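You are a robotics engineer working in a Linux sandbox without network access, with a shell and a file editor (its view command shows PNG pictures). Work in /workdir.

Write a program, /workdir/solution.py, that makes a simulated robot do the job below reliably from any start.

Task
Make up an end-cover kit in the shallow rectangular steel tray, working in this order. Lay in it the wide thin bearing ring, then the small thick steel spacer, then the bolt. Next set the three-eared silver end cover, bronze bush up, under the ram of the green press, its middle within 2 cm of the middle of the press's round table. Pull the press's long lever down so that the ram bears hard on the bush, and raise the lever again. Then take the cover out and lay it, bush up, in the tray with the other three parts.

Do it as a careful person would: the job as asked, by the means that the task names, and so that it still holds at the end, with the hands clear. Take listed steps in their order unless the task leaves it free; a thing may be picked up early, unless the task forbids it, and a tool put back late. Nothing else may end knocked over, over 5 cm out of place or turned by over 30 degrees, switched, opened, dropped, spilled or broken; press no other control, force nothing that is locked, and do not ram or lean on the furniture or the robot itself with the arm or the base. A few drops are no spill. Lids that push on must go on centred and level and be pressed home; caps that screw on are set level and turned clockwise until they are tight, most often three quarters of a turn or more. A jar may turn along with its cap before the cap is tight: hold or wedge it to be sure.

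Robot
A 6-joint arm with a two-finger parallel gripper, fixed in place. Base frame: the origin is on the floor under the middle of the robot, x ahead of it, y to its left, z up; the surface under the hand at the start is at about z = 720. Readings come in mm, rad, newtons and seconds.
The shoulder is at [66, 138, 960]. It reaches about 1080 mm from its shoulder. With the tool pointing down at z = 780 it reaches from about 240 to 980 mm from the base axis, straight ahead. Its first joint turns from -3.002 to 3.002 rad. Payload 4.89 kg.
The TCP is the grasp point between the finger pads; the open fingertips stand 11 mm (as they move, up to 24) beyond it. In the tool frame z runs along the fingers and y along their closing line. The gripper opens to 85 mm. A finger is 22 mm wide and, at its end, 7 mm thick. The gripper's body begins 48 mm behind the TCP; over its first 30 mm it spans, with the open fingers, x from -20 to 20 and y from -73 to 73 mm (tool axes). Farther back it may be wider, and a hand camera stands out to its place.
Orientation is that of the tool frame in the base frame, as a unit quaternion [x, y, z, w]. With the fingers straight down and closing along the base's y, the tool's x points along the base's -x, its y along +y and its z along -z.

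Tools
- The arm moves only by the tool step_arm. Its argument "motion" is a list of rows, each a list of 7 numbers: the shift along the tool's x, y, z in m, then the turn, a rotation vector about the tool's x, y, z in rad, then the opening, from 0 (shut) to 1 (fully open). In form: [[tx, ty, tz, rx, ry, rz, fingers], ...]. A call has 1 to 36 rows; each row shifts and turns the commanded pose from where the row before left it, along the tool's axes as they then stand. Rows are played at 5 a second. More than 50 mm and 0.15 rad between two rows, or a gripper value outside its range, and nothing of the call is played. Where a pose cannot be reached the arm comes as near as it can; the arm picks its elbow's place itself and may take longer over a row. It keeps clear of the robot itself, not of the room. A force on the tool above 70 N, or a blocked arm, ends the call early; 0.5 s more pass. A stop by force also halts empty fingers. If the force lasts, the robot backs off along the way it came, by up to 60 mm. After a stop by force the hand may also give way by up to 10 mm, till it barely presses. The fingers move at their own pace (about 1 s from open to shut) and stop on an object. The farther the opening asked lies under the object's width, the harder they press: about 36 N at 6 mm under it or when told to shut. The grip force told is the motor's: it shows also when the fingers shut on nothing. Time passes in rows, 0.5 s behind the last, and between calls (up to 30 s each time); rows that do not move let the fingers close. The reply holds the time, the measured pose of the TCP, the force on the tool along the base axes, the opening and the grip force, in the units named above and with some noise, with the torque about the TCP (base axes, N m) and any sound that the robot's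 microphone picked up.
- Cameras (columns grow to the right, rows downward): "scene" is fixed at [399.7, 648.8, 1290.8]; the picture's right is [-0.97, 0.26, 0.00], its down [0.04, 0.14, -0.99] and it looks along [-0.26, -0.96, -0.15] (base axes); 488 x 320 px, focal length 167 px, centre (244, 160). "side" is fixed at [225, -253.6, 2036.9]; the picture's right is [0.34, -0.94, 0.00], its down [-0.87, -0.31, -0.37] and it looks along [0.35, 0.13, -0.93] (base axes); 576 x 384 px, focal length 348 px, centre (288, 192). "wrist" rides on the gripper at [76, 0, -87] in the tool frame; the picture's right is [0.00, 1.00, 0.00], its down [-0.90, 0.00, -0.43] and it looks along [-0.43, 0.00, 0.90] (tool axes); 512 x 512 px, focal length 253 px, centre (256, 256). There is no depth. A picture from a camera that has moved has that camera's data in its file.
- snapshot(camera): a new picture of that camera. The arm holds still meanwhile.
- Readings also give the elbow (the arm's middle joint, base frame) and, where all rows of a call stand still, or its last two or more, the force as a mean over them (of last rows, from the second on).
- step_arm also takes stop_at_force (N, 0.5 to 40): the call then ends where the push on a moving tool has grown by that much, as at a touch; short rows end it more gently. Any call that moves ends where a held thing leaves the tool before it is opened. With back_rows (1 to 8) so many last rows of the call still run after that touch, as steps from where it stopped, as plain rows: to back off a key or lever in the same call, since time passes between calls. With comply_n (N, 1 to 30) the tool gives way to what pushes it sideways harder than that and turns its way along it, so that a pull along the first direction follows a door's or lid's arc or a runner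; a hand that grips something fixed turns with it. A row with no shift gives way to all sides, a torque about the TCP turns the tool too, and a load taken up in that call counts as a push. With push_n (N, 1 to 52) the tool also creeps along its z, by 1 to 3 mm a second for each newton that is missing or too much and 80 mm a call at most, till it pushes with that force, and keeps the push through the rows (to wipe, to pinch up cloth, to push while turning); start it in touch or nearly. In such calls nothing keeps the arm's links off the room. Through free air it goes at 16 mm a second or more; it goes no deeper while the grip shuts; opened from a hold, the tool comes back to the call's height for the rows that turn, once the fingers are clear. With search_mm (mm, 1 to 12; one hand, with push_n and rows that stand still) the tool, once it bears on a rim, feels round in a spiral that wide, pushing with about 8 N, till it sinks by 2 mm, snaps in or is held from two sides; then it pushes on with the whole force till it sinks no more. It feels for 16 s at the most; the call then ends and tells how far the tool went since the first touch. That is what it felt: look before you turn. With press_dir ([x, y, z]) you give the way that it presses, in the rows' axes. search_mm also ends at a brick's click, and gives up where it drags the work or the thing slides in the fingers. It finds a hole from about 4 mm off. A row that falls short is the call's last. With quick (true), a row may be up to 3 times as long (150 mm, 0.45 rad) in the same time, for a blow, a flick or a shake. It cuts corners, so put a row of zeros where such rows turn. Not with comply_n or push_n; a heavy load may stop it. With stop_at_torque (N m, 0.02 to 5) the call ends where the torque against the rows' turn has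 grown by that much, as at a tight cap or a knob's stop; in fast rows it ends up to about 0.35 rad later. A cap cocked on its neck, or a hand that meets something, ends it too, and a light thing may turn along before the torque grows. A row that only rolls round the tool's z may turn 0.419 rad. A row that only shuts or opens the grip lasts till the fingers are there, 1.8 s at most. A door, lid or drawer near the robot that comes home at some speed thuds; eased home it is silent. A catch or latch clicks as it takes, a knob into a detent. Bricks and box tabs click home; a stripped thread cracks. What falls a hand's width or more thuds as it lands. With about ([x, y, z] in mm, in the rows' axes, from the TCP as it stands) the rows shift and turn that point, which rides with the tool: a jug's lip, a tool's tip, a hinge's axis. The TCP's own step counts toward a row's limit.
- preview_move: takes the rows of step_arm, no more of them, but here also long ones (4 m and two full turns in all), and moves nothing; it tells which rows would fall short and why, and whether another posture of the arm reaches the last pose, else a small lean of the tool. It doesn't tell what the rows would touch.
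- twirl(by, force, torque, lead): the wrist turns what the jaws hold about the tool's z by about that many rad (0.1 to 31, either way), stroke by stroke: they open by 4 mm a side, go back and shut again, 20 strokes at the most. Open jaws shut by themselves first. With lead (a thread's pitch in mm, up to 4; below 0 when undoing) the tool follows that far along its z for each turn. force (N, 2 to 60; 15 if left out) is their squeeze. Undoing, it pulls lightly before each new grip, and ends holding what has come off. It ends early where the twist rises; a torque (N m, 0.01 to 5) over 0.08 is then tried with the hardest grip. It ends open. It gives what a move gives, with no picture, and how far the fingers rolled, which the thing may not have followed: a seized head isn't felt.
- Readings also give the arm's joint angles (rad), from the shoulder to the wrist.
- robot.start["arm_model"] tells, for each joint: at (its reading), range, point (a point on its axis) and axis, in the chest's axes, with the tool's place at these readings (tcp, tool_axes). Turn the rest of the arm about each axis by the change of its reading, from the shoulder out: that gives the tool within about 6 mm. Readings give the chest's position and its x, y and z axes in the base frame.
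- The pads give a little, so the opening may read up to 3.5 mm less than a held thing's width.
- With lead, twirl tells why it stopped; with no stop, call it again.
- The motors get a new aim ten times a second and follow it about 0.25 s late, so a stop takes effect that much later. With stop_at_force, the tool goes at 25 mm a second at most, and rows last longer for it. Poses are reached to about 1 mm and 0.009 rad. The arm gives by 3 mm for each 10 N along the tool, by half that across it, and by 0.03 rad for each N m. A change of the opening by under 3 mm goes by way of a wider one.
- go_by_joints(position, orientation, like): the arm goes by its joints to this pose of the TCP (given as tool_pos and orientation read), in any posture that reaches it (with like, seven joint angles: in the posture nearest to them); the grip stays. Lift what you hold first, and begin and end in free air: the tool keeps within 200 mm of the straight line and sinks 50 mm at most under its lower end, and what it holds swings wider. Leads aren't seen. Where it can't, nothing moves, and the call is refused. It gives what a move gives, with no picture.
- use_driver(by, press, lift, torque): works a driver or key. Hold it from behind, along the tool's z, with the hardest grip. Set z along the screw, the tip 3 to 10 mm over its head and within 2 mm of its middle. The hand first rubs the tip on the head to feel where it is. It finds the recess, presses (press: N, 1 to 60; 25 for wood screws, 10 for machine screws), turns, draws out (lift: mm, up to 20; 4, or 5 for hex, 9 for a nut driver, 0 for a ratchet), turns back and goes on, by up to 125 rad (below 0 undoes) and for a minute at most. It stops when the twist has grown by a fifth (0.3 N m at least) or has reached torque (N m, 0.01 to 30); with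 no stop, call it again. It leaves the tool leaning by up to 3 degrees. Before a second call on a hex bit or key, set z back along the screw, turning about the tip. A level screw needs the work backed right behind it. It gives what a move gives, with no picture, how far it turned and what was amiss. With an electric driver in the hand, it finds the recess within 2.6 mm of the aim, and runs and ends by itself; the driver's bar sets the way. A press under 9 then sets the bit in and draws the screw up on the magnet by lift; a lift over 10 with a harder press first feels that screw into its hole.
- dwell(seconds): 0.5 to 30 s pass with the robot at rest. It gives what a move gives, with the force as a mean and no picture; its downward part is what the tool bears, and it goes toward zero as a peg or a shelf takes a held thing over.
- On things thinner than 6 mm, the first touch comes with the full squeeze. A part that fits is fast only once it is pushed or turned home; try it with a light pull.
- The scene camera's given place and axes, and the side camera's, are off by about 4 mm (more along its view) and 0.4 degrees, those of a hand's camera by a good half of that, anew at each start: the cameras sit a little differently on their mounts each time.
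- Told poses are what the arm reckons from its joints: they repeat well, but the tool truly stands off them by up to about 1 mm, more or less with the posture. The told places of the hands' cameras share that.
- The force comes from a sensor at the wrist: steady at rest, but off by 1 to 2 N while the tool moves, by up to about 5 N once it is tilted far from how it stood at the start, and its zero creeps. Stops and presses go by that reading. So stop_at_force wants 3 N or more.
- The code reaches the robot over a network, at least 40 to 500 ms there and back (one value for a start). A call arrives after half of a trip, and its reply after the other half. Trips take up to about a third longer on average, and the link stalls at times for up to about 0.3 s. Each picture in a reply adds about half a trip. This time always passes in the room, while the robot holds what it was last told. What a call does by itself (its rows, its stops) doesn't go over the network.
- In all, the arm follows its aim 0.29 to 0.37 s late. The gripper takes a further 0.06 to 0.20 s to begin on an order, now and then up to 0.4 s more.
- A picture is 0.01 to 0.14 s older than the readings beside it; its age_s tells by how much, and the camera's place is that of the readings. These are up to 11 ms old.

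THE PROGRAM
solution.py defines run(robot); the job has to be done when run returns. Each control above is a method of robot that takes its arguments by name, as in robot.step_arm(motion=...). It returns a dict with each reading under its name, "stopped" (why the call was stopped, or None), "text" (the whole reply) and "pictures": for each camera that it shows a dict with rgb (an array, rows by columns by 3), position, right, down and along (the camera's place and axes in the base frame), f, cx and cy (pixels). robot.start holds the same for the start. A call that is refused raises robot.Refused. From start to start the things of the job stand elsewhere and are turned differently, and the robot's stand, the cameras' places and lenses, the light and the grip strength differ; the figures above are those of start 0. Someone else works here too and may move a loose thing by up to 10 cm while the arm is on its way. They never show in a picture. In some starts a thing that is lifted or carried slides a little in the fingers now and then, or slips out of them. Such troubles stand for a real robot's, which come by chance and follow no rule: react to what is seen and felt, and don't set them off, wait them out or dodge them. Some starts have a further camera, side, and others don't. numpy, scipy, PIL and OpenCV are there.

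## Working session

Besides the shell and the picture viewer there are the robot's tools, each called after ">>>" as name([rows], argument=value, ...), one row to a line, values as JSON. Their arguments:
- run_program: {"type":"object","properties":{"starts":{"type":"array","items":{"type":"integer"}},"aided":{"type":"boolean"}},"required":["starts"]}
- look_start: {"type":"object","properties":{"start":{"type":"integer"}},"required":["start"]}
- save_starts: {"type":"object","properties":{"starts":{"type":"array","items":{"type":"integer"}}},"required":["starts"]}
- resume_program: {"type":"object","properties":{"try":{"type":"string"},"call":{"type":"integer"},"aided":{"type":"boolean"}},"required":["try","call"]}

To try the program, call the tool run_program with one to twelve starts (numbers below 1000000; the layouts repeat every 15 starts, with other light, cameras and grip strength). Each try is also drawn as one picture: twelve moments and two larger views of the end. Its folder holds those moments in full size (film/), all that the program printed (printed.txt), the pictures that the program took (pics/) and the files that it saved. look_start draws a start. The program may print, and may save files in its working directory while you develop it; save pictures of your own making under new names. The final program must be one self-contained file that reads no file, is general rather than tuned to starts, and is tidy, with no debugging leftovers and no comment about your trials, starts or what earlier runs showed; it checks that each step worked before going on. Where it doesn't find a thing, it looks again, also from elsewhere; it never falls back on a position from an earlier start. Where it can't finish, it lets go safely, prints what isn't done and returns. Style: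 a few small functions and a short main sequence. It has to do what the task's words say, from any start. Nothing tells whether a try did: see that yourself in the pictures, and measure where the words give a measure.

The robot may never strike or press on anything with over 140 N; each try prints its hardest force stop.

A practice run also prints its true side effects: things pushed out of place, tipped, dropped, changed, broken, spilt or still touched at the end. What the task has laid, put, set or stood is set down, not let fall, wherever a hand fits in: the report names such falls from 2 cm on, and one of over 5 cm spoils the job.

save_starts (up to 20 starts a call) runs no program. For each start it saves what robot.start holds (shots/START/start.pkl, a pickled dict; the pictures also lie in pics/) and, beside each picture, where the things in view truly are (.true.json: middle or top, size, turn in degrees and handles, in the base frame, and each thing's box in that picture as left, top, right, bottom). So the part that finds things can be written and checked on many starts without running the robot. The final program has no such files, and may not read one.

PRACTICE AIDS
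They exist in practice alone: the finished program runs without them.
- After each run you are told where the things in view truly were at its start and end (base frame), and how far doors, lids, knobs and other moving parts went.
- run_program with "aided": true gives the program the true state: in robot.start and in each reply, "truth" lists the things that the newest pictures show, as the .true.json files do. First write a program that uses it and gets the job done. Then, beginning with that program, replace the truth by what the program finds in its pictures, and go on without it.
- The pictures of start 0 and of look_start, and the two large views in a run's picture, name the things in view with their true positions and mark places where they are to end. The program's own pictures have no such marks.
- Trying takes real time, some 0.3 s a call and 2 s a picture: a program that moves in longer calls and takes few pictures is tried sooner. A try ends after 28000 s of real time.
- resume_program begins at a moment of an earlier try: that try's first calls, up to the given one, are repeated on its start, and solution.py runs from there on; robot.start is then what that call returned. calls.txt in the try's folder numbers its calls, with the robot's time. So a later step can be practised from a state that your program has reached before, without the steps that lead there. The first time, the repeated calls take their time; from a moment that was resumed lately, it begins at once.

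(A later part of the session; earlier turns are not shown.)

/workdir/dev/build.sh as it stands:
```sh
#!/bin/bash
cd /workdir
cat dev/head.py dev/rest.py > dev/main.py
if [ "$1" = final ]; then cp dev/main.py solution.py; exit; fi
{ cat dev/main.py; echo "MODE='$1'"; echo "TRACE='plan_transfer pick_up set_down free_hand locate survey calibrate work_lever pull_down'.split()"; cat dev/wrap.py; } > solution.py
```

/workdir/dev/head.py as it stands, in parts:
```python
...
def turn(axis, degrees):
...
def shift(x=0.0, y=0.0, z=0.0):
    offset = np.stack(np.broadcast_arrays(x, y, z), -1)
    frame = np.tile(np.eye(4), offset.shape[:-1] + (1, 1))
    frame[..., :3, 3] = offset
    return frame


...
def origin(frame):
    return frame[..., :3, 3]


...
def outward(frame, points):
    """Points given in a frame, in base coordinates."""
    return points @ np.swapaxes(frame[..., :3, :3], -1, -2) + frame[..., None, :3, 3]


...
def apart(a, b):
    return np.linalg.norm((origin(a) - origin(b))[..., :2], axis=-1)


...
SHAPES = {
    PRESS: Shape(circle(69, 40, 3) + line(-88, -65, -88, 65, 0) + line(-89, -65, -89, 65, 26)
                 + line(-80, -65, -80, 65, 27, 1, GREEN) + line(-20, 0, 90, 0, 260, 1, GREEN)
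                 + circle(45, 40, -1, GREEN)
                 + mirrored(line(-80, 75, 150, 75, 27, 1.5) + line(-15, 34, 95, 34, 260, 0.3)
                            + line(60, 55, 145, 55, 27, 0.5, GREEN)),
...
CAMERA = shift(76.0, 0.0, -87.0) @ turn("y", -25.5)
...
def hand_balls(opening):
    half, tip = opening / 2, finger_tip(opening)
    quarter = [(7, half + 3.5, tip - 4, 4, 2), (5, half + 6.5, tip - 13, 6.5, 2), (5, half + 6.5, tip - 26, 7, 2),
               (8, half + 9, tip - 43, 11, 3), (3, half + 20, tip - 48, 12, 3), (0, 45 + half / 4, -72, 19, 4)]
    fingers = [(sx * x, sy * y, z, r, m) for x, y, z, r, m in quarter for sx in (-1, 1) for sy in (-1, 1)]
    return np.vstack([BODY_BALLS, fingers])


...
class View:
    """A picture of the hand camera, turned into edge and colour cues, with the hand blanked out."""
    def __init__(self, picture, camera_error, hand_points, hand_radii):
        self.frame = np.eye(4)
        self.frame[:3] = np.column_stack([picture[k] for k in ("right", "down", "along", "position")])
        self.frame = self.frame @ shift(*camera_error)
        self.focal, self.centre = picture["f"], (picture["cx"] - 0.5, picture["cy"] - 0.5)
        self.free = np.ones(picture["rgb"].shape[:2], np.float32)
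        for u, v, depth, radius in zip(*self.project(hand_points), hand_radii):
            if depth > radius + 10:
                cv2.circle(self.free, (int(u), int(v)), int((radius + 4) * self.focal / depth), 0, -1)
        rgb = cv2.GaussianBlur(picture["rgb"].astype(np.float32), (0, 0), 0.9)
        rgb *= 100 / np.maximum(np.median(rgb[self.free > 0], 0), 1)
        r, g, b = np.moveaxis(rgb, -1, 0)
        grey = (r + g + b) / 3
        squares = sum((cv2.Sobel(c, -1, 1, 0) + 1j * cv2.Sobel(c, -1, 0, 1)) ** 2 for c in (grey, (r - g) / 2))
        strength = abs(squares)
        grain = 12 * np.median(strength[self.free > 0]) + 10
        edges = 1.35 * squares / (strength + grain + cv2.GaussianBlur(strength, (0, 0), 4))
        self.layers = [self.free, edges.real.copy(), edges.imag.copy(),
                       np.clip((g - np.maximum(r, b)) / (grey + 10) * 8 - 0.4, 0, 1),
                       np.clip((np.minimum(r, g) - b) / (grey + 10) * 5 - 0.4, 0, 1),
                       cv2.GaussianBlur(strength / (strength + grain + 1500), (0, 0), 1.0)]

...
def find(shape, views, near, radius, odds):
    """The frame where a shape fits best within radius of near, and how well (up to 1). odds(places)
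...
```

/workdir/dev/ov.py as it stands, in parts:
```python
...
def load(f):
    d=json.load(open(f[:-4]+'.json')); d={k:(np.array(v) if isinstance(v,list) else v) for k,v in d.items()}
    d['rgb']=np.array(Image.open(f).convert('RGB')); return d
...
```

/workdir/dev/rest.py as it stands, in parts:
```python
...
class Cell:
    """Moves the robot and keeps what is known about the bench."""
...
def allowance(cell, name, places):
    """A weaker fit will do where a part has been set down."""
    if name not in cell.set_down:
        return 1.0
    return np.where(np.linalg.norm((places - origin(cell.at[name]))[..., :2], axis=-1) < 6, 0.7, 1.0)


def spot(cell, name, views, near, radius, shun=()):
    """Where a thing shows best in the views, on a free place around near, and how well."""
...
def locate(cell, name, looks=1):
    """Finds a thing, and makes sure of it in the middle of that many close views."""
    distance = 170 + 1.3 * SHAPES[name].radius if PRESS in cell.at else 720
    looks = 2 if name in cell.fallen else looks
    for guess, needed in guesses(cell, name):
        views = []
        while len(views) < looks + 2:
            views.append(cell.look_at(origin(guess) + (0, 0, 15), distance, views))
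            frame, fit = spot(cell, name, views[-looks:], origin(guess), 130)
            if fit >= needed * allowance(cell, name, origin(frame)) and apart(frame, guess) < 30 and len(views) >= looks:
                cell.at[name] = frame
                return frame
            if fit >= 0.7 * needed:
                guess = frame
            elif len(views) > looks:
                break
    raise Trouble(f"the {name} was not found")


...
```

View /tmp/m.png

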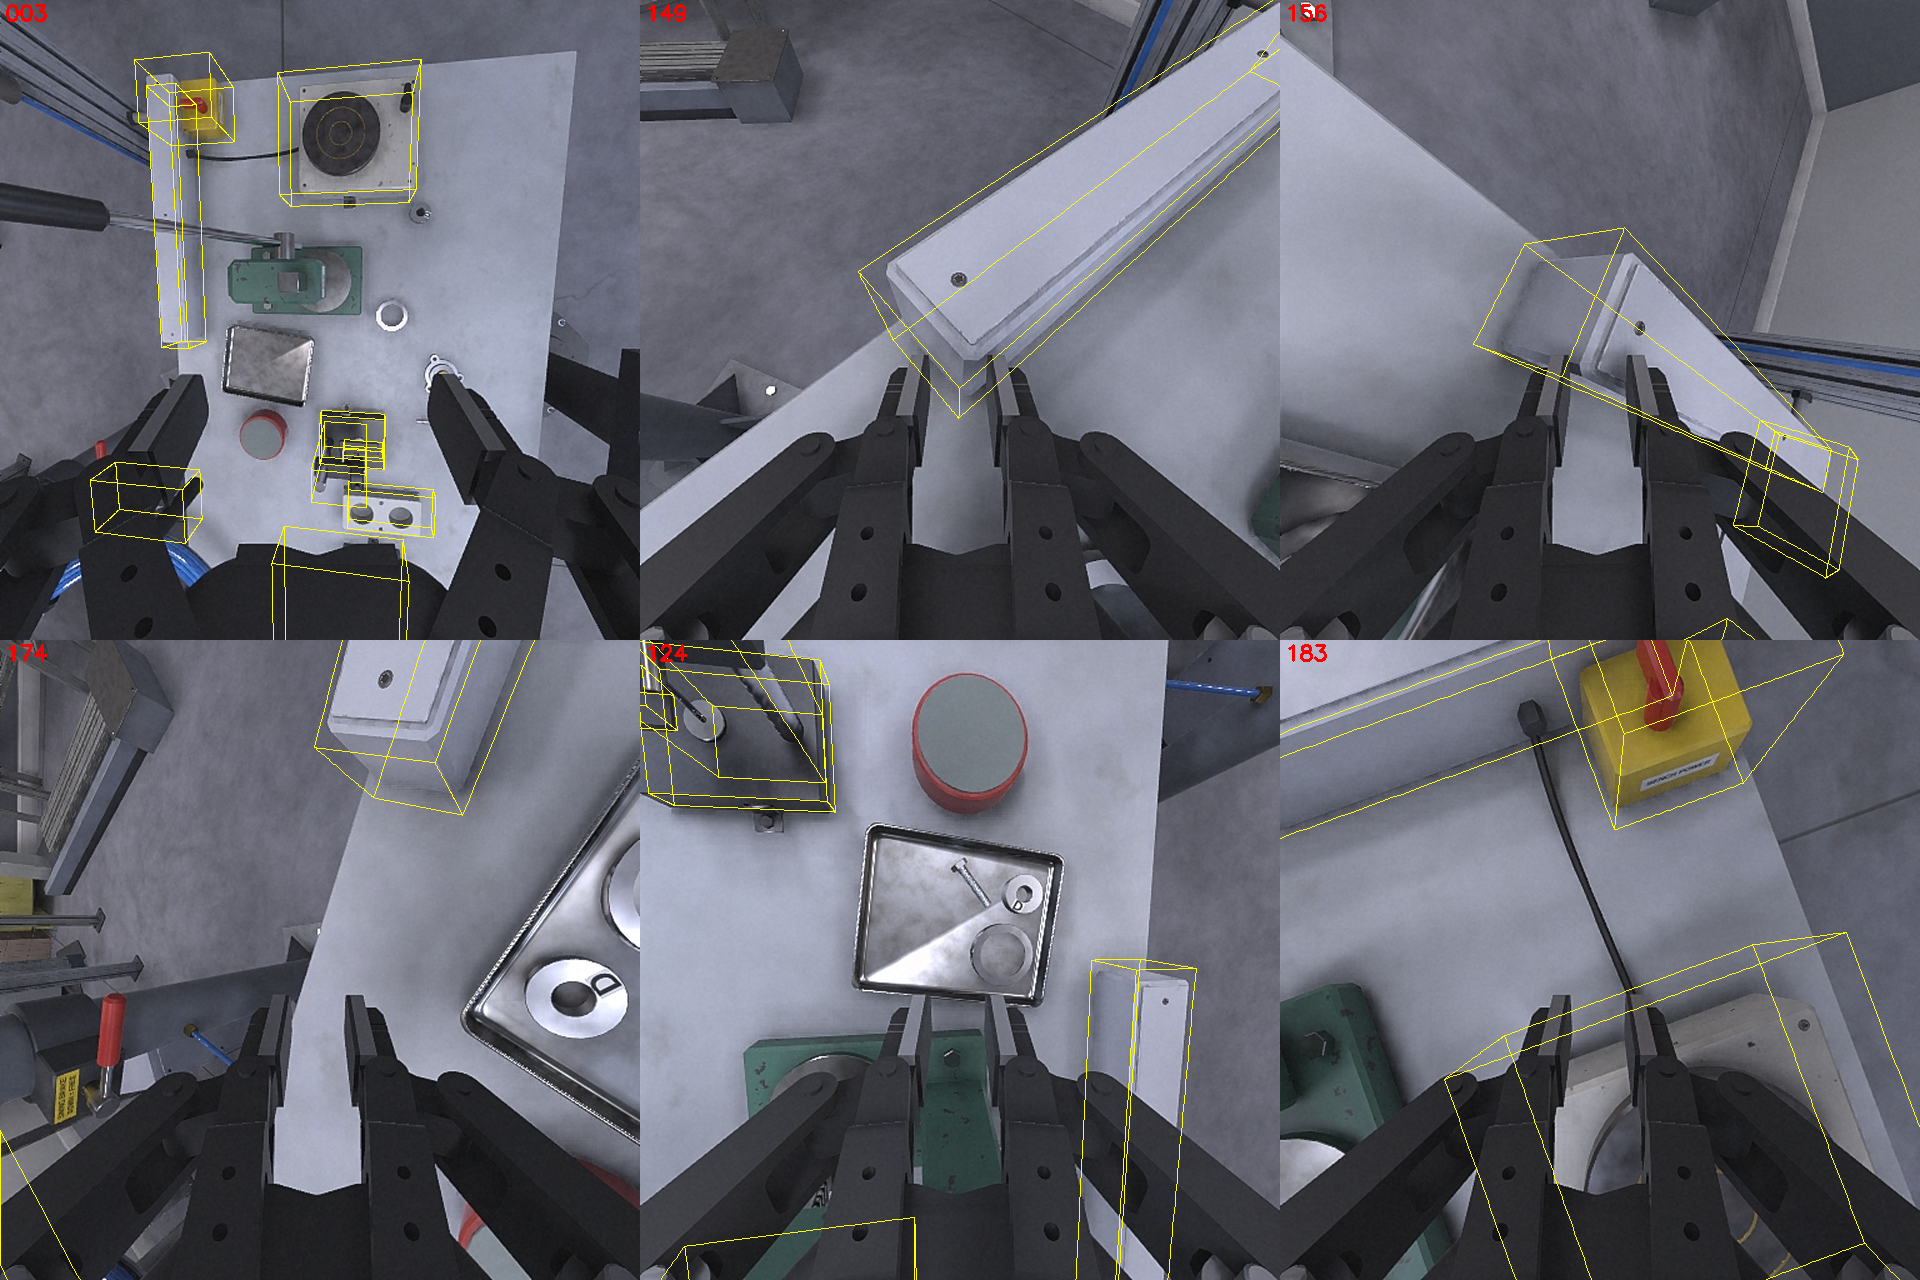

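```bash
cd /workdir && python - <<'E'
r=open('dev/rest.py').read()
def rep(s,a,b):
    assert s.count(a)==1,a
    return s.replace(a,b)
r=rep(r,'''            if fit >= needed * allowance(cell, name, origin(frame)) and apart(frame, guess) < 30 and len(views) >= looks:
''','''            sure = fit >= needed * allowance(cell, name, origin(frame))
            if sure and apart(frame, guess) < 30 and len(views) >= looks:
''')
r=rep(r,"axis=-1) < 6, 0.7, 1.0)","axis=-1) < 8, 0.7, 1.0)")
open('dev/rest.py','w').write(r)
E
cat dev/head.py dev/rest.py > /tmp/new.py; awk 'length>120{print FNR": "$0}' /tmp/new.py
export OMP_NUM_THREADS=1 OPENBLAS_NUM_THREADS=1
cat > /tmp/chk.py <<'E'
import sys,json,types,cv2,numpy as np
S=types.ModuleType('S'); exec(open('/tmp/new.py').read(),S.__dict__)
def view(n,o):
    p=json.load(open(f'/workdir/runs/029_start412037/pics/{n}_wrist.json'))
    p['rgb']=cv2.imread(f'/workdir/runs/029_start412037/pics/{n}_wrist.png')[...,::-1]
    fr=np.eye(4); fr[:3]=np.column_stack([p[k] for k in ("right","down","along","position")])
    tool=fr@np.linalg.inv(S.CAMERA@S.turn('z',90)); b=S.hand_balls(o)
    return S.View(p,np.zeros(3),S.outward(tool,b[:,:3]),b[:,3])
c=S.Cell.__new__(S.Cell); c.shapes=dict(S.SHAPES); c.fallen={}; c.misses=[]; c.hold=None
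c.at={S.PRESS:S.shift(780,-350,720),S.TRAY:S.shift(911,-150,720)@S.turn('z',-98),S.RING:S.shift(959,-187,723),S.SPACER:S.shift(981,-121,723),S.BOLT:S.shift(924,-107,723)}
for sd in (set(),{S.BOLT}):
    c.set_down=sd
    f,fit=S.spot(c,S.BOLT,[view(126,22)],S.origin(c.at[S.BOLT]),130); print(sd,S.origin(f).round(),round(fit,3))
# fits on the bare tray floor, where nothing lies
rng=np.random.default_rng(0)
for name in S.PARTS:
    fits=[]
    for n,o in (('076',80),('101',54),('126',22)):
        v=view(n,o)
        for _ in range(12):
            m=S.SHAPES[name].radius*0.8
            p=S.outward(c.at[S.TRAY],np.array([(rng.uniform(-10 if n=='126' else -79+m,79-m),rng.uniform(-99+m,-25),3)]))[0]
            fits.append(S.find(S.SHAPES[name],[v],p,8,lambda pl:1.0)[1])
    print(name,'bare floor: median %.2f max %.2f; asked %.2f'%(np.median(fits),max(fits),0.7*S.SHAPES[name].sure))
E
timeout 100 python /tmp/chk.py
(timeout 450 python dev/fuzz.py /tmp/new.py noise 0 8 > /tmp/fz1.txt 2>&1 &) ; timeout 450 python dev/fuzz.py /tmp/new.py noise 8 15 > /tmp/fz2.txt 2>&1; sleep 30; cat /tmp/fz1.txt /tmp/fz2.txt
```

```text
set() [826. -78. 723.] 0.345
{'bolt'} [ 926. -111.  723.] 0.316
bearing ring bare floor: median 0.05 max 0.16; asked 0.26
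spacer bare floor: median 0.06 max 0.19; asked 0.30
bolt bare floor: median 0.08 max 0.19; asked 0.23
end cover bare floor: median 0.03 max 0.08; asked 0.24
0 L 0 tray [184. 191.] 87 room [4.9] plans 5 24s OK 
1 L 1 tray [175. 163.] 88 room [4.9] plans 5 24s OK 
2 L 2 tray [131. 200.] -98 room [6.] plans 5 28s OK 
3 L 3 tray [122. 180.] -90 room [10.5] plans 5 23s OK 
4 L 4 tray [109. 180.] -90 room [7.3] plans 5 29s OK 
5 L 5 tray [122. 167.] 81 room [6.9] plans 5 27s OK 
6 L 6 tray [109. 180.] -90 room [5.] plans 5 26s OK 
7 L 7 tray [174. 164.] -105 room [7.2] plans 5 28s OK 
8 L 8 tray [182. 204.] 48 room [9.2] plans 5 18s OK 
9 L 9 tray [169. 172.] -99 room [10.1] plans 5 20s OK 
10 L 10 tray [150. 214.] -58 room [11.7] plans 5 31s OK 
11 L 11 tray [-66. 174.] 90 room [8.1] plans 5 41s OK 
12 L 12 tray [156. 177.] -109 room [9.2] plans 5 26s OK 
13 L 13 tray [129. 199.] -94 room [4.9] plans 5 28s OK 
14 L 14 tray [110. 202.] 86 room [7.9] plans 5 31s OK 
```

```bash
cd /workdir && bash dev/build.sh final && cp solution.py dev/final_v5.py && diff dev/final_v4.py solution.py; python -c "
for n in (510017,521107,532208,543314,554430,565504,576641): print(n,n%15)"
```

```text
139c139
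<             (50, 180, 368, 445, 0, 48, 56), (-185, 75, -390, -170, 0, 100, 0), (310, 360, -400, 150, 0, 80, 0),
---
>             (50, 180, 368, 445, 0, 48, 56), (-185, 75, -390, -170, 0, 100, 0), (295, 360, -400, 150, 0, 80, 0),
351,352c351,353
< def find(shape, views, near, radius, allowed):
<     """The frame where a shape fits best within radius of near, and how well (up to 1)."""
---
> def find(shape, views, near, radius, odds):
>     """The frame where a shape fits best within radius of near, and how well (up to 1). odds(places)
>     tells how much each place is favoured; 0 rules it out."""
356c357
<     fits[~allowed(places)] = -1
---
>     fits = fits * odds(places)
358c359
<     if fits[k] == -1:
---
>     if fits[k] <= 0:
501c502,503
<         cost[~high_enough | (clearance(q, hand_balls(FULLY_OPEN), self.solids(), 15.0) < 1)] = np.inf
---
>         open_or_shut = np.vstack([hand_balls(FULLY_OPEN), hand_balls(0)])
>         cost[~high_enough | (clearance(q, open_or_shut, self.solids(), 15.0) < 1)] = np.inf
561a564,570
> def allowance(cell, name, places):
>     """A weaker fit will do where a part has been set down."""
>     if name not in cell.set_down:
>         return 1.0
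>     return np.where(np.linalg.norm((places - origin(cell.at[name]))[..., :2], axis=-1) < 8, 0.7, 1.0)
> 
> 
564c573
<     def allowed(places):
---
>     def odds(places):
566c575
<         return np.all([may_rest(cell, name, pose, places), *fresh], 0)
---
>         return np.all([may_rest(cell, name, pose, places), *fresh], 0) / allowance(cell, name, places)
570c579
<         frame, fit = find(shape, views, np.array([*near[:2], BENCH + (level or floor)]), radius, allowed)
---
>         frame, fit = find(shape, views, np.array([*near[:2], BENCH + (level or floor)]), radius, odds)
619,620c628,629
<             as_expected = name in cell.set_down and apart(frame, cell.at[name]) < 6
<             if fit >= needed * (0.7 if as_expected else 1) and apart(frame, guess) < 30 and len(views) >= looks:
---
>             sure = fit >= needed * allowance(cell, name, origin(frame))
>             if sure and apart(frame, guess) < 30 and len(views) >= looks:
510017 2
521107 7
532208 8
543314 14
554430 0
565504 4
576641 11
```

>>> run_program(starts=[412037,510017,521107,532208,543314,554430,565504,576641], aided=false)

```text
start 412037: the program ran to its end; ended at 623 s after 217 calls; force stops 0; side effects: none; picture: runs/031_start412037/film.png
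truly, at the start (base frame, mm): bearing outer ring middle [623.0, -275.0, 728.0], turned -47.0 degrees; steel drip tray middle [911.0, -150.0, 732.0], turned -98.0 degrees; steel spacer middle [571.0, -494.0, 729.0], turned -112.0 degrees; bolt middle [530.0, -31.0, 729.0], turned 1.0 degrees; bearing end cover middle [510.0, -142.0, 730.0], turned -96.0 degrees; arbor press table top [780.0, -350.0, 760.0], turned -90.0 degrees; press lever middle [883.0, -409.0, 1086.0], turned to -0.0 degrees (shut 0.0, open 118.0); steel drip tray top [911.0, -150.0, 723.0], turned -98.0 degrees
truly, at the end (base frame, mm): bearing outer ring middle [958.0, -188.0, 732.0], turned -52.0 degrees; steel drip tray middle [911.0, -150.0, 732.0], turned -98.0 degrees; steel spacer middle [980.0, -121.0, 733.0], turned -35.0 degrees; bolt middle [925.0, -109.0, 730.0], turned -56.0 degrees; bearing end cover middle [872.0, -153.0, 734.0], turned -2.0 degrees; arbor press table top [780.0, -350.0, 760.0], turned -90.0 degrees; press lever middle [883.0, -409.0, 1086.0], turned to -0.0 degrees (shut 0.0, open 118.0); steel drip tray top [911.0, -150.0, 723.0], turned -98.0 degrees; bronze bush middle [872.0, -153.0, 734.0], slid to 10.7 (shut 0.0, open 11.0); red degreaser wick tin middle [919.0, 20.0, 744.0], turned -90.0 degrees; gauge lifting lever middle [695.0, -24.0, 858.0], turned to -0.0 degrees (shut 0.0, open 60.0); gauge plunger middle [690.0, 20.0, 801.0], slid to -0.0 (shut 0.0, open 37.0); press ram middle [780.0, -350.0, 926.0], slid to 0.0 (shut 0.0, open 45.0)
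truly, parts that move: press lever turns from 0 (shut) to 118 (open) degrees: -0 at the start, -0 to 109.4 on the way, -0 at the end; press ram slides from 0 (shut) to 45 (open) mm: 0 at the start, 0 to 38.2 on the way, 0 at the end; heater switch turns from 0 (shut) to 90 (open) degrees: 0 at the start, 0 to 0 on the way, 0 at the end; safety gear drawer slides from 0 (shut) to 360 (open) mm: 0 at the start, 0 to 0 on the way, 0 at the end; gauge lifting lever turns from 0 (shut) to 60 (open) degrees: -0 at the start, -0 to -0 on the way, -0 at the end; bronze bush slides from 0 (shut) to 11 (open) mm: 0 at the start, 0 to 10.7 on the way, 10.7 at the end; gauge plunger slides from 0 (shut) to 37 (open) mm: -0 at the start, -0 to -0 on the way, -0 at the end; black clamp lever turns from 0 (shut) to 90 (open) degrees: 0 at the start, 0 to 0 on the way, 0 at the end
Trying again: the bearing ring slipped out of the fingers.
Trying again: the bolt slipped out of the fingers.
Looking from elsewhere, as the arm was stopped on its way.
Trying again: the end cover slipped out of the fingers.
The kit is made up.

start 510017: the program ran to its end; ended at 415 s after 179 calls; force stops 0; side effects: none; picture: runs/031_start510017/film.png
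truly, at the start (base frame, mm): bearing outer ring middle [623.0, -275.0, 728.0], turned -47.0 degrees; steel drip tray middle [911.0, -150.0, 732.0], turned -98.0 degrees; steel spacer middle [571.0, -494.0, 729.0], turned -112.0 degrees; bolt middle [530.0, -31.0, 729.0], turned 1.0 degrees; bearing end cover middle [510.0, -142.0, 730.0], turned -96.0 degrees; arbor press table top [780.0, -350.0, 760.0], turned -90.0 degrees; press lever middle [883.0, -409.0, 1086.0], turned to -0.0 degrees (shut 0.0, open 118.0); steel drip tray top [911.0, -150.0, 723.0], turned -98.0 degrees
truly, at the end (base frame, mm): bearing outer ring middle [957.0, -186.0, 732.0], turned -54.0 degrees; steel drip tray middle [911.0, -150.0, 732.0], turned -98.0 degrees; steel spacer middle [961.0, -119.0, 733.0], turned -155.0 degrees; bolt middle [898.0, -99.0, 733.0], turned -24.0 degrees; bearing end cover middle [873.0, -164.0, 734.0], turned -17.0 degrees; arbor press table top [780.0, -350.0, 760.0], turned -90.0 degrees; press lever middle [883.0, -409.0, 1086.0], turned to -0.0 degrees (shut 0.0, open 118.0); steel drip tray top [911.0, -150.0, 723.0], turned -98.0 degrees; bronze bush middle [873.0, -164.0, 734.0], slid to 10.7 (shut 0.0, open 11.0); gauge lifting lever middle [695.0, -24.0, 858.0], turned to -0.0 degrees (shut 0.0, open 60.0); red degreaser wick tin middle [919.0, 20.0, 744.0], turned -90.0 degrees; press ram middle [780.0, -350.0, 926.0], slid to 0.0 (shut 0.0, open 45.0); gauge plunger middle [690.0, 20.0, 801.0], slid to -0.0 (shut 0.0, open 37.0)
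truly, parts that move: press lever turns from 0 (shut) to 118 (open) degrees: -0 at the start, -0 to 109.5 on the way, -0 at the end; press ram slides from 0 (shut) to 45 (open) mm: 0 at the start, 0 to 38.2 on the way, 0 at the end; heater switch turns from 0 (shut) to 90 (open) degrees: 0 at the start, 0 to 0 on the way, 0 at the end; safety gear drawer slides from 0 (shut) to 360 (open) mm: 0 at the start, 0 to 0 on the way, 0 at the end; gauge lifting lever turns from 0 (shut) to 60 (open) degrees: -0 at the start, -0 to -0 on the way, -0 at the end; bronze bush slides from 0 (shut) to 11 (open) mm: 0 at the start, 0 to 10.7 on the way, 10.7 at the end; gauge plunger slides from 0 (shut) to 37 (open) mm: -0 at the start, -0 to -0 on the way, -0 at the end; black clamp lever turns from 0 (shut) to 90 (open) degrees: 0 at the start, 0 to 0 on the way, 0 at the end
The kit is made up.

start 521107: the program ran to its end; ended at 531 s after 192 calls; force stops 0; side effects: none; picture: runs/031_start521107/film.png
truly, at the start (base frame, mm): bearing outer ring middle [657.0, 291.0, 728.0], turned 147.0 degrees; steel drip tray middle [436.0, 804.0, 732.0], turned -15.0 degrees; steel spacer middle [749.0, 406.0, 729.0], turned 97.0 degrees; bolt middle [293.0, 380.0, 729.0], turned -63.0 degrees; bearing end cover middle [474.0, 589.0, 730.0], turned -6.0 degrees; arbor press table top [600.0, 630.0, 760.0], turned 0.0 degrees; press lever middle [659.0, 733.0, 1086.0], turned to -0.0 degrees (shut 0.0, open 118.0); steel drip tray top [436.0, 804.0, 723.0], turned -15.0 degrees
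truly, at the end (base frame, mm): bearing outer ring middle [479.0, 847.0, 732.0], turned 162.0 degrees; steel drip tray middle [436.0, 804.0, 732.0], turned -15.0 degrees; steel spacer middle [417.0, 872.0, 733.0], turned 111.0 degrees; bolt middle [390.0, 809.0, 733.0], turned -120.0 degrees; bearing end cover middle [445.0, 760.0, 734.0], turned 23.0 degrees; arbor press table top [600.0, 630.0, 760.0], turned 0.0 degrees; press lever middle [659.0, 733.0, 1086.0], turned to -0.0 degrees (shut 0.0, open 118.0); steel drip tray top [436.0, 804.0, 723.0], turned -15.0 degrees; bronze bush middle [445.0, 760.0, 734.0], slid to 10.7 (shut 0.0, open 11.0); press ram middle [600.0, 630.0, 926.0], slid to 0.0 (shut 0.0, open 45.0); red degreaser wick tin middle [230.0, 759.0, 744.0], turned 0.0 degrees; gauge lifting lever middle [274.0, 545.0, 858.0], turned to -0.0 degrees (shut 0.0, open 60.0); gauge plunger middle [230.0, 540.0, 801.0], slid to -0.0 (shut 0.0, open 37.0)
truly, parts that move: press lever turns from 0 (shut) to 118 (open) degrees: -0 at the start, -0 to 109.4 on the way, -0 at the end; press ram slides from 0 (shut) to 45 (open) mm: 0 at the start, 0 to 38.2 on the way, 0 at the end; heater switch turns from 0 (shut) to 90 (open) degrees: 0 at the start, 0 to 0 on the way, 0 at the end; safety gear drawer slides from 0 (shut) to 360 (open) mm: 0 at the start, 0 to 0 on the way, 0 at the end; gauge lifting lever turns from 0 (shut) to 60 (open) degrees: -0 at the start, -0 to -0 on the way, -0 at the end; bronze bush slides from 0 (shut) to 11 (open) mm: 0 at the start, 0 to 10.7 on the way, 10.7 at the end; gauge plunger slides from 0 (shut) to 37 (open) mm: -0 at the start, -0 to -0 on the way, -0 at the end; black clamp lever turns from 0 (shut) to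 90 (open) degrees: 0 at the start, 0 to 0 on the way, 0 at the end
Trying again: the spacer was not seen under the fingers.
The kit is made up.

start 532208: the program ran to its end; ended at 520 s after 204 calls; force stops 0; side effects: none; picture: runs/031_start532208/film.png
truly, at the start (base frame, mm): bearing outer ring middle [492.0, -439.0, 728.0], turned 54.0 degrees; steel drip tray middle [962.0, -246.0, 732.0], turned 48.0 degrees; steel spacer middle [377.0, -326.0, 729.0], turned 163.0 degrees; bolt middle [606.0, -278.0, 729.0], turned -125.0 degrees; bearing end cover middle [473.0, -119.0, 730.0], turned 1.0 degrees; arbor press table top [780.0, -450.0, 760.0], turned -90.0 degrees; press lever middle [883.0, -509.0, 1086.0], turned to -0.0 degrees (shut 0.0, open 118.0); steel drip tray top [962.0, -246.0, 723.0], turned 48.0 degrees
truly, at the end (base frame, mm): bearing outer ring middle [1016.0, -266.0, 732.0], turned 101.0 degrees; steel drip tray middle [962.0, -246.0, 732.0], turned 48.0 degrees; steel spacer middle [960.0, -300.0, 733.0], turned -76.0 degrees; bolt middle [975.0, -198.0, 731.0], turned -60.0 degrees; bearing end cover middle [923.0, -237.0, 734.0], turned 80.0 degrees; arbor press table top [780.0, -450.0, 760.0], turned -90.0 degrees; press lever middle [883.0, -509.0, 1086.0], turned to -0.0 degrees (shut 0.0, open 118.0); steel drip tray top [962.0, -246.0, 723.0], turned 48.0 degrees; bronze bush middle [923.0, -237.0, 734.0], slid to 10.7 (shut 0.0, open 11.0); red degreaser wick tin middle [950.0, -31.0, 744.0], turned -90.0 degrees; gauge lifting lever middle [695.0, -124.0, 858.0], turned to -0.0 degrees (shut 0.0, open 60.0); gauge plunger middle [690.0, -80.0, 801.0], slid to -0.0 (shut 0.0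, open 37.0); press ram middle [780.0, -450.0, 926.0], slid to 0.0 (shut 0.0, open 45.0)
truly, parts that move: press lever turns from 0 (shut) to 118 (open) degrees: -0 at the start, -0 to 109.5 on the way, -0 at the end; press ram slides from 0 (shut) to 45 (open) mm: 0 at the start, 0 to 38.2 on the way, 0 at the end; heater switch turns from 0 (shut) to 90 (open) degrees: 0 at the start, 0 to 0 on the way, 0 at the end; safety gear drawer slides from 0 (shut) to 360 (open) mm: 0 at the start, 0 to 0 on the way, 0 at the end; gauge lifting lever turns from 0 (shut) to 60 (open) degrees: -0 at the start, -0 to -0 on the way, -0 at the end; gauge plunger slides from 0 (shut) to 37 (open) mm: -0 at the start, -0 to -0 on the way, -0 at the end; bronze bush slides from 0 (shut) to 11 (open) mm: 0 at the start, 0 to 10.7 on the way, 10.7 at the end; black clamp lever turns from 0 (shut) to 90 (open) degrees: 0 at the start, 0 to 0 on the way, 0 at the end
Trying again: the bolt slipped out of the fingers.
The kit is made up.

start 543314: the program ran to its end; ended at 487 s after 177 calls; force stops 0; side effects: none; picture: runs/031_start543314/film.png
truly, at the start (base frame, mm): bearing outer ring middle [564.0, -360.0, 728.0], turned -147.0 degrees; steel drip tray middle [840.0, -148.0, 732.0], turned 86.0 degrees; steel spacer middle [365.0, -434.0, 729.0], turned -41.0 degrees; bolt middle [497.0, -153.0, 729.0], turned -2.0 degrees; bearing end cover middle [390.0, -230.0, 730.0], turned -175.0 degrees; arbor press table top [730.0, -350.0, 760.0], turned -90.0 degrees; press lever middle [833.0, -409.0, 1086.0], turned to -0.0 degrees (shut 0.0, open 118.0); steel drip tray top [840.0, -148.0, 723.0], turned 86.0 degrees
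truly, at the end (base frame, mm): bearing outer ring middle [894.0, -120.0, 732.0], turned -152.0 degrees; steel drip tray middle [840.0, -148.0, 732.0], turned 86.0 degrees; steel spacer middle [895.0, -189.0, 733.0], turned -14.0 degrees; bolt middle [835.0, -196.0, 733.0], turned 26.0 degrees; bearing end cover middle [802.0, -127.0, 734.0], turned 113.0 degrees; arbor press table top [730.0, -350.0, 760.0], turned -90.0 degrees; press lever middle [833.0, -409.0, 1086.0], turned to -0.0 degrees (shut 0.0, open 118.0); steel drip tray top [840.0, -148.0, 723.0], turned 86.0 degrees; bronze bush middle [802.0, -127.0, 734.0], slid to 10.7 (shut 0.0, open 11.0); gauge lifting lever middle [645.0, -24.0, 858.0], turned to -0.0 degrees (shut 0.0, open 60.0); red degreaser wick tin middle [791.0, 20.0, 744.0], turned -90.0 degrees; gauge plunger middle [640.0, 20.0, 801.0], slid to -0.0 (shut 0.0, open 37.0); press ram middle [730.0, -350.0, 926.0], slid to 0.0 (shut 0.0, open 45.0)
truly, parts that move: press lever turns from 0 (shut) to 118 (open) degrees: -0 at the start, -0 to 109.5 on the way, -0 at the end; press ram slides from 0 (shut) to 45 (open) mm: 0 at the start, 0 to 38.2 on the way, 0 at the end; heater switch turns from 0 (shut) to 90 (open) degrees: 0 at the start, 0 to 0 on the way, 0 at the end; bronze bush slides from 0 (shut) to 11 (open) mm: 0 at the start, 0 to 10.7 on the way, 10.7 at the end; safety gear drawer slides from 0 (shut) to 360 (open) mm: 0 at the start, 0 to 0 on the way, 0 at the end; gauge lifting lever turns from 0 (shut) to 60 (open) degrees: -0 at the start, -0 to -0 on the way, -0 at the end; gauge plunger slides from 0 (shut) to 37 (open) mm: -0 at the start, -0 to -0 on the way, -0 at the end; black clamp lever turns from 0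 (shut) to 90 (open) degrees: 0 at the start, 0 to 0 on the way, 0 at the end
The kit is made up.

start 554430: the program ran to its end; ended at 437 s after 179 calls; force stops 0; side effects: none; picture: runs/031_start554430/film.png
truly, at the start (base frame, mm): bearing outer ring middle [568.0, 16.0, 728.0], turned -10.0 degrees; steel drip tray middle [914.0, -59.0, 732.0], turned 87.0 degrees; steel spacer middle [418.0, -261.0, 729.0], turned 6.0 degrees; bolt middle [271.0, -168.0, 729.0], turned 171.0 degrees; bearing end cover middle [433.0, 67.0, 730.0], turned 98.0 degrees; arbor press table top [730.0, -250.0, 760.0], turned -90.0 degrees; press lever middle [833.0, -309.0, 1086.0], turned to -0.0 degrees (shut 0.0, open 118.0); steel drip tray top [914.0, -59.0, 723.0], turned 87.0 degrees
truly, at the end (base frame, mm): bearing outer ring middle [969.0, -36.0, 732.0], turned -73.0 degrees; steel drip tray middle [914.0, -59.0, 732.0], turned 87.0 degrees; steel spacer middle [965.0, -107.0, 733.0], turned 169.0 degrees; bolt middle [861.0, -8.0, 733.0], turned 11.0 degrees; bearing end cover middle [882.0, -76.0, 734.0], turned -26.0 degrees; arbor press table top [730.0, -250.0, 760.0], turned -90.0 degrees; press lever middle [833.0, -309.0, 1086.0], turned to -0.0 degrees (shut 0.0, open 118.0); steel drip tray top [914.0, -59.0, 723.0], turned 87.0 degrees; bronze bush middle [882.0, -76.0, 734.0], slid to 10.7 (shut 0.0, open 11.0); red degreaser wick tin middle [843.0, 120.0, 744.0], turned -90.0 degrees; press ram middle [730.0, -250.0, 926.0], slid to 0.0 (shut 0.0, open 45.0); gauge lifting lever middle [645.0, 76.0, 858.0], turned to -0.0 degrees (shut 0.0, open 60.0); gauge plunger middle [640.0, 120.0, 801.0], slid to -0.0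 (shut 0.0, open 37.0)
truly, parts that move: press lever turns from 0 (shut) to 118 (open) degrees: -0 at the start, -0 to 109.6 on the way, -0 at the end; press ram slides from 0 (shut) to 45 (open) mm: 0 at the start, 0 to 38.2 on the way, 0 at the end; heater switch turns from 0 (shut) to 90 (open) degrees: 0 at the start, 0 to 0 on the way, 0 at the end; safety gear drawer slides from 0 (shut) to 360 (open) mm: 0 at the start, 0 to 0 on the way, 0 at the end; gauge lifting lever turns from 0 (shut) to 60 (open) degrees: -0 at the start, -0 to -0 on the way, -0 at the end; bronze bush slides from 0 (shut) to 11 (open) mm: 0 at the start, 0 to 10.7 on the way, 10.7 at the end; gauge plunger slides from 0 (shut) to 37 (open) mm: -0 at the start, -0 to -0 on the way, -0 at the end; black clamp lever turns from 0 (shut) to 90 (open) degrees: 0 at the start, 0 to 0 on the way, 0 at the end
The kit is made up.

start 565504: the program ran to its end; ended at 456 s after 179 calls; force stops 0; side effects: none; picture: runs/031_start565504/film.png
truly, at the start (base frame, mm): bearing outer ring middle [581.0, -94.0, 728.0], turned 68.0 degrees; steel drip tray middle [889.0, -170.0, 732.0], turned -90.0 degrees; steel spacer middle [480.0, -418.0, 729.0], turned -131.0 degrees; bolt middle [449.0, -45.0, 729.0], turned 135.0 degrees; bearing end cover middle [564.0, 67.0, 730.0], turned -90.0 degrees; arbor press table top [780.0, -350.0, 760.0], turned -90.0 degrees; press lever middle [883.0, -409.0, 1086.0], turned to -0.0 degrees (shut 0.0, open 118.0); steel drip tray top [889.0, -170.0, 723.0], turned -90.0 degrees
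truly, at the end (base frame, mm): bearing outer ring middle [941.0, -144.0, 732.0], turned 63.0 degrees; steel drip tray middle [889.0, -170.0, 732.0], turned -90.0 degrees; steel spacer middle [942.0, -213.0, 733.0], turned -142.0 degrees; bolt middle [836.0, -119.0, 733.0], turned -166.0 degrees; bearing end cover middle [851.0, -190.0, 734.0], turned -84.0 degrees; arbor press table top [780.0, -350.0, 760.0], turned -90.0 degrees; press lever middle [883.0, -409.0, 1086.0], turned to -0.0 degrees (shut 0.0, open 118.0); steel drip tray top [889.0, -170.0, 723.0], turned -90.0 degrees; bronze bush middle [851.0, -190.0, 734.0], slid to 10.7 (shut 0.0, open 11.0); press ram middle [780.0, -350.0, 926.0], slid to 0.0 (shut 0.0, open 45.0); gauge lifting lever middle [695.0, -24.0, 858.0], turned to -0.0 degrees (shut 0.0, open 60.0); red degreaser wick tin middle [879.0, 20.0, 744.0], turned -90.0 degrees; gauge plunger middle [690.0, 20.0, 801.0], slid to -0.0 (shut 0.0, open 37.0)
truly, parts that move: press lever turns from 0 (shut) to 118 (open) degrees: -0 at the start, -0 to 109.5 on the way, -0 at the end; press ram slides from 0 (shut) to 45 (open) mm: 0 at the start, 0 to 38.2 on the way, 0 at the end; heater switch turns from 0 (shut) to 90 (open) degrees: 0 at the start, 0 to 0 on the way, 0 at the end; safety gear drawer slides from 0 (shut) to 360 (open) mm: 0 at the start, 0 to 0 on the way, 0 at the end; gauge lifting lever turns from 0 (shut) to 60 (open) degrees: -0 at the start, -0 to -0 on the way, -0 at the end; gauge plunger slides from 0 (shut) to 37 (open) mm: -0 at the start, -0 to -0 on the way, -0 at the end; bronze bush slides from 0 (shut) to 11 (open) mm: 0 at the start, 0 to 10.7 on the way, 10.7 at the end; black clamp lever turns from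 0 (shut) to 90 (open) degrees: 0 at the start, 0 to 0 on the way, 0 at the end
The kit is made up.

start 576641: the program ran to its end; ended at 469 s after 179 calls; force stops 0; side effects: none; picture: runs/031_start576641/film.png
truly, at the start (base frame, mm): bearing outer ring middle [523.0, -120.0, 728.0], turned -49.0 degrees; steel drip tray middle [523.0, 345.0, 732.0], turned 135.0 degrees; steel spacer middle [554.0, 65.0, 729.0], turned 151.0 degrees; bolt middle [282.0, 250.0, 729.0], turned 163.0 degrees; bearing end cover middle [469.0, 130.0, 730.0], turned 41.0 degrees; arbor press table top [693.0, 269.0, 760.0], turned -45.0 degrees; press lever middle [807.0, 300.0, 1086.0], turned to -0.0 degrees (shut 0.0, open 118.0); steel drip tray top [523.0, 345.0, 723.0], turned 135.0 degrees
truly, at the end (base frame, mm): bearing outer ring middle [580.0, 360.0, 732.0], turned -19.0 degrees; steel drip tray middle [523.0, 345.0, 732.0], turned 135.0 degrees; steel spacer middle [536.0, 415.0, 733.0], turned -103.0 degrees; bolt middle [485.0, 377.0, 733.0], turned -150.0 degrees; bearing end cover middle [507.0, 303.0, 734.0], turned -78.0 degrees; arbor press table top [693.0, 269.0, 760.0], turned -45.0 degrees; press lever middle [807.0, 300.0, 1086.0], turned to -0.0 degrees (shut 0.0, open 118.0); steel drip tray top [523.0, 345.0, 723.0], turned 135.0 degrees; bronze bush middle [507.0, 303.0, 734.0], slid to 10.7 (shut 0.0, open 11.0); press ram middle [693.0, 269.0, 926.0], slid to 0.0 (shut 0.0, open 45.0); gauge lifting lever middle [402.0, 439.0, 858.0], turned to -0.0 degrees (shut 0.0, open 60.0); gauge plunger middle [368.0, 467.0, 801.0], slid to -0.0 (shut 0.0, open 37.0); red degreaser wick tin middle [490.0, 590.0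, 744.0], turned -45.0 degrees; safety gear drawer middle [499.0, -24.0, 597.0], slid to 0.0 (shut 0.0, open 360.0)
truly, parts that move: press lever turns from 0 (shut) to 118 (open) degrees: -0 at the start, -0 to 109.5 on the way, -0 at the end; press ram slides from 0 (shut) to 45 (open) mm: 0 at the start, 0 to 38.2 on the way, 0 at the end; heater switch turns from 0 (shut) to 90 (open) degrees: 0 at the start, 0 to 0 on the way, 0 at the end; bronze bush slides from 0 (shut) to 11 (open) mm: 0 at the start, 0 to 10.7 on the way, 10.7 at the end; gauge lifting lever turns from 0 (shut) to 60 (open) degrees: -0 at the start, -0 to -0 on the way, -0 at the end; gauge plunger slides from 0 (shut) to 37 (open) mm: -0 at the start, -0 to -0 on the way, -0 at the end; bolts drawer slides from 0 (shut) to 360 (open) mm: 0 at the start, 0 to 0 on the way, 0 at the end; black clamp lever turns from 0 (shut) to 90 (open) degrees: 0 at the start, 0 to 0 on the way, 0 at the end
The kit is made up.
```

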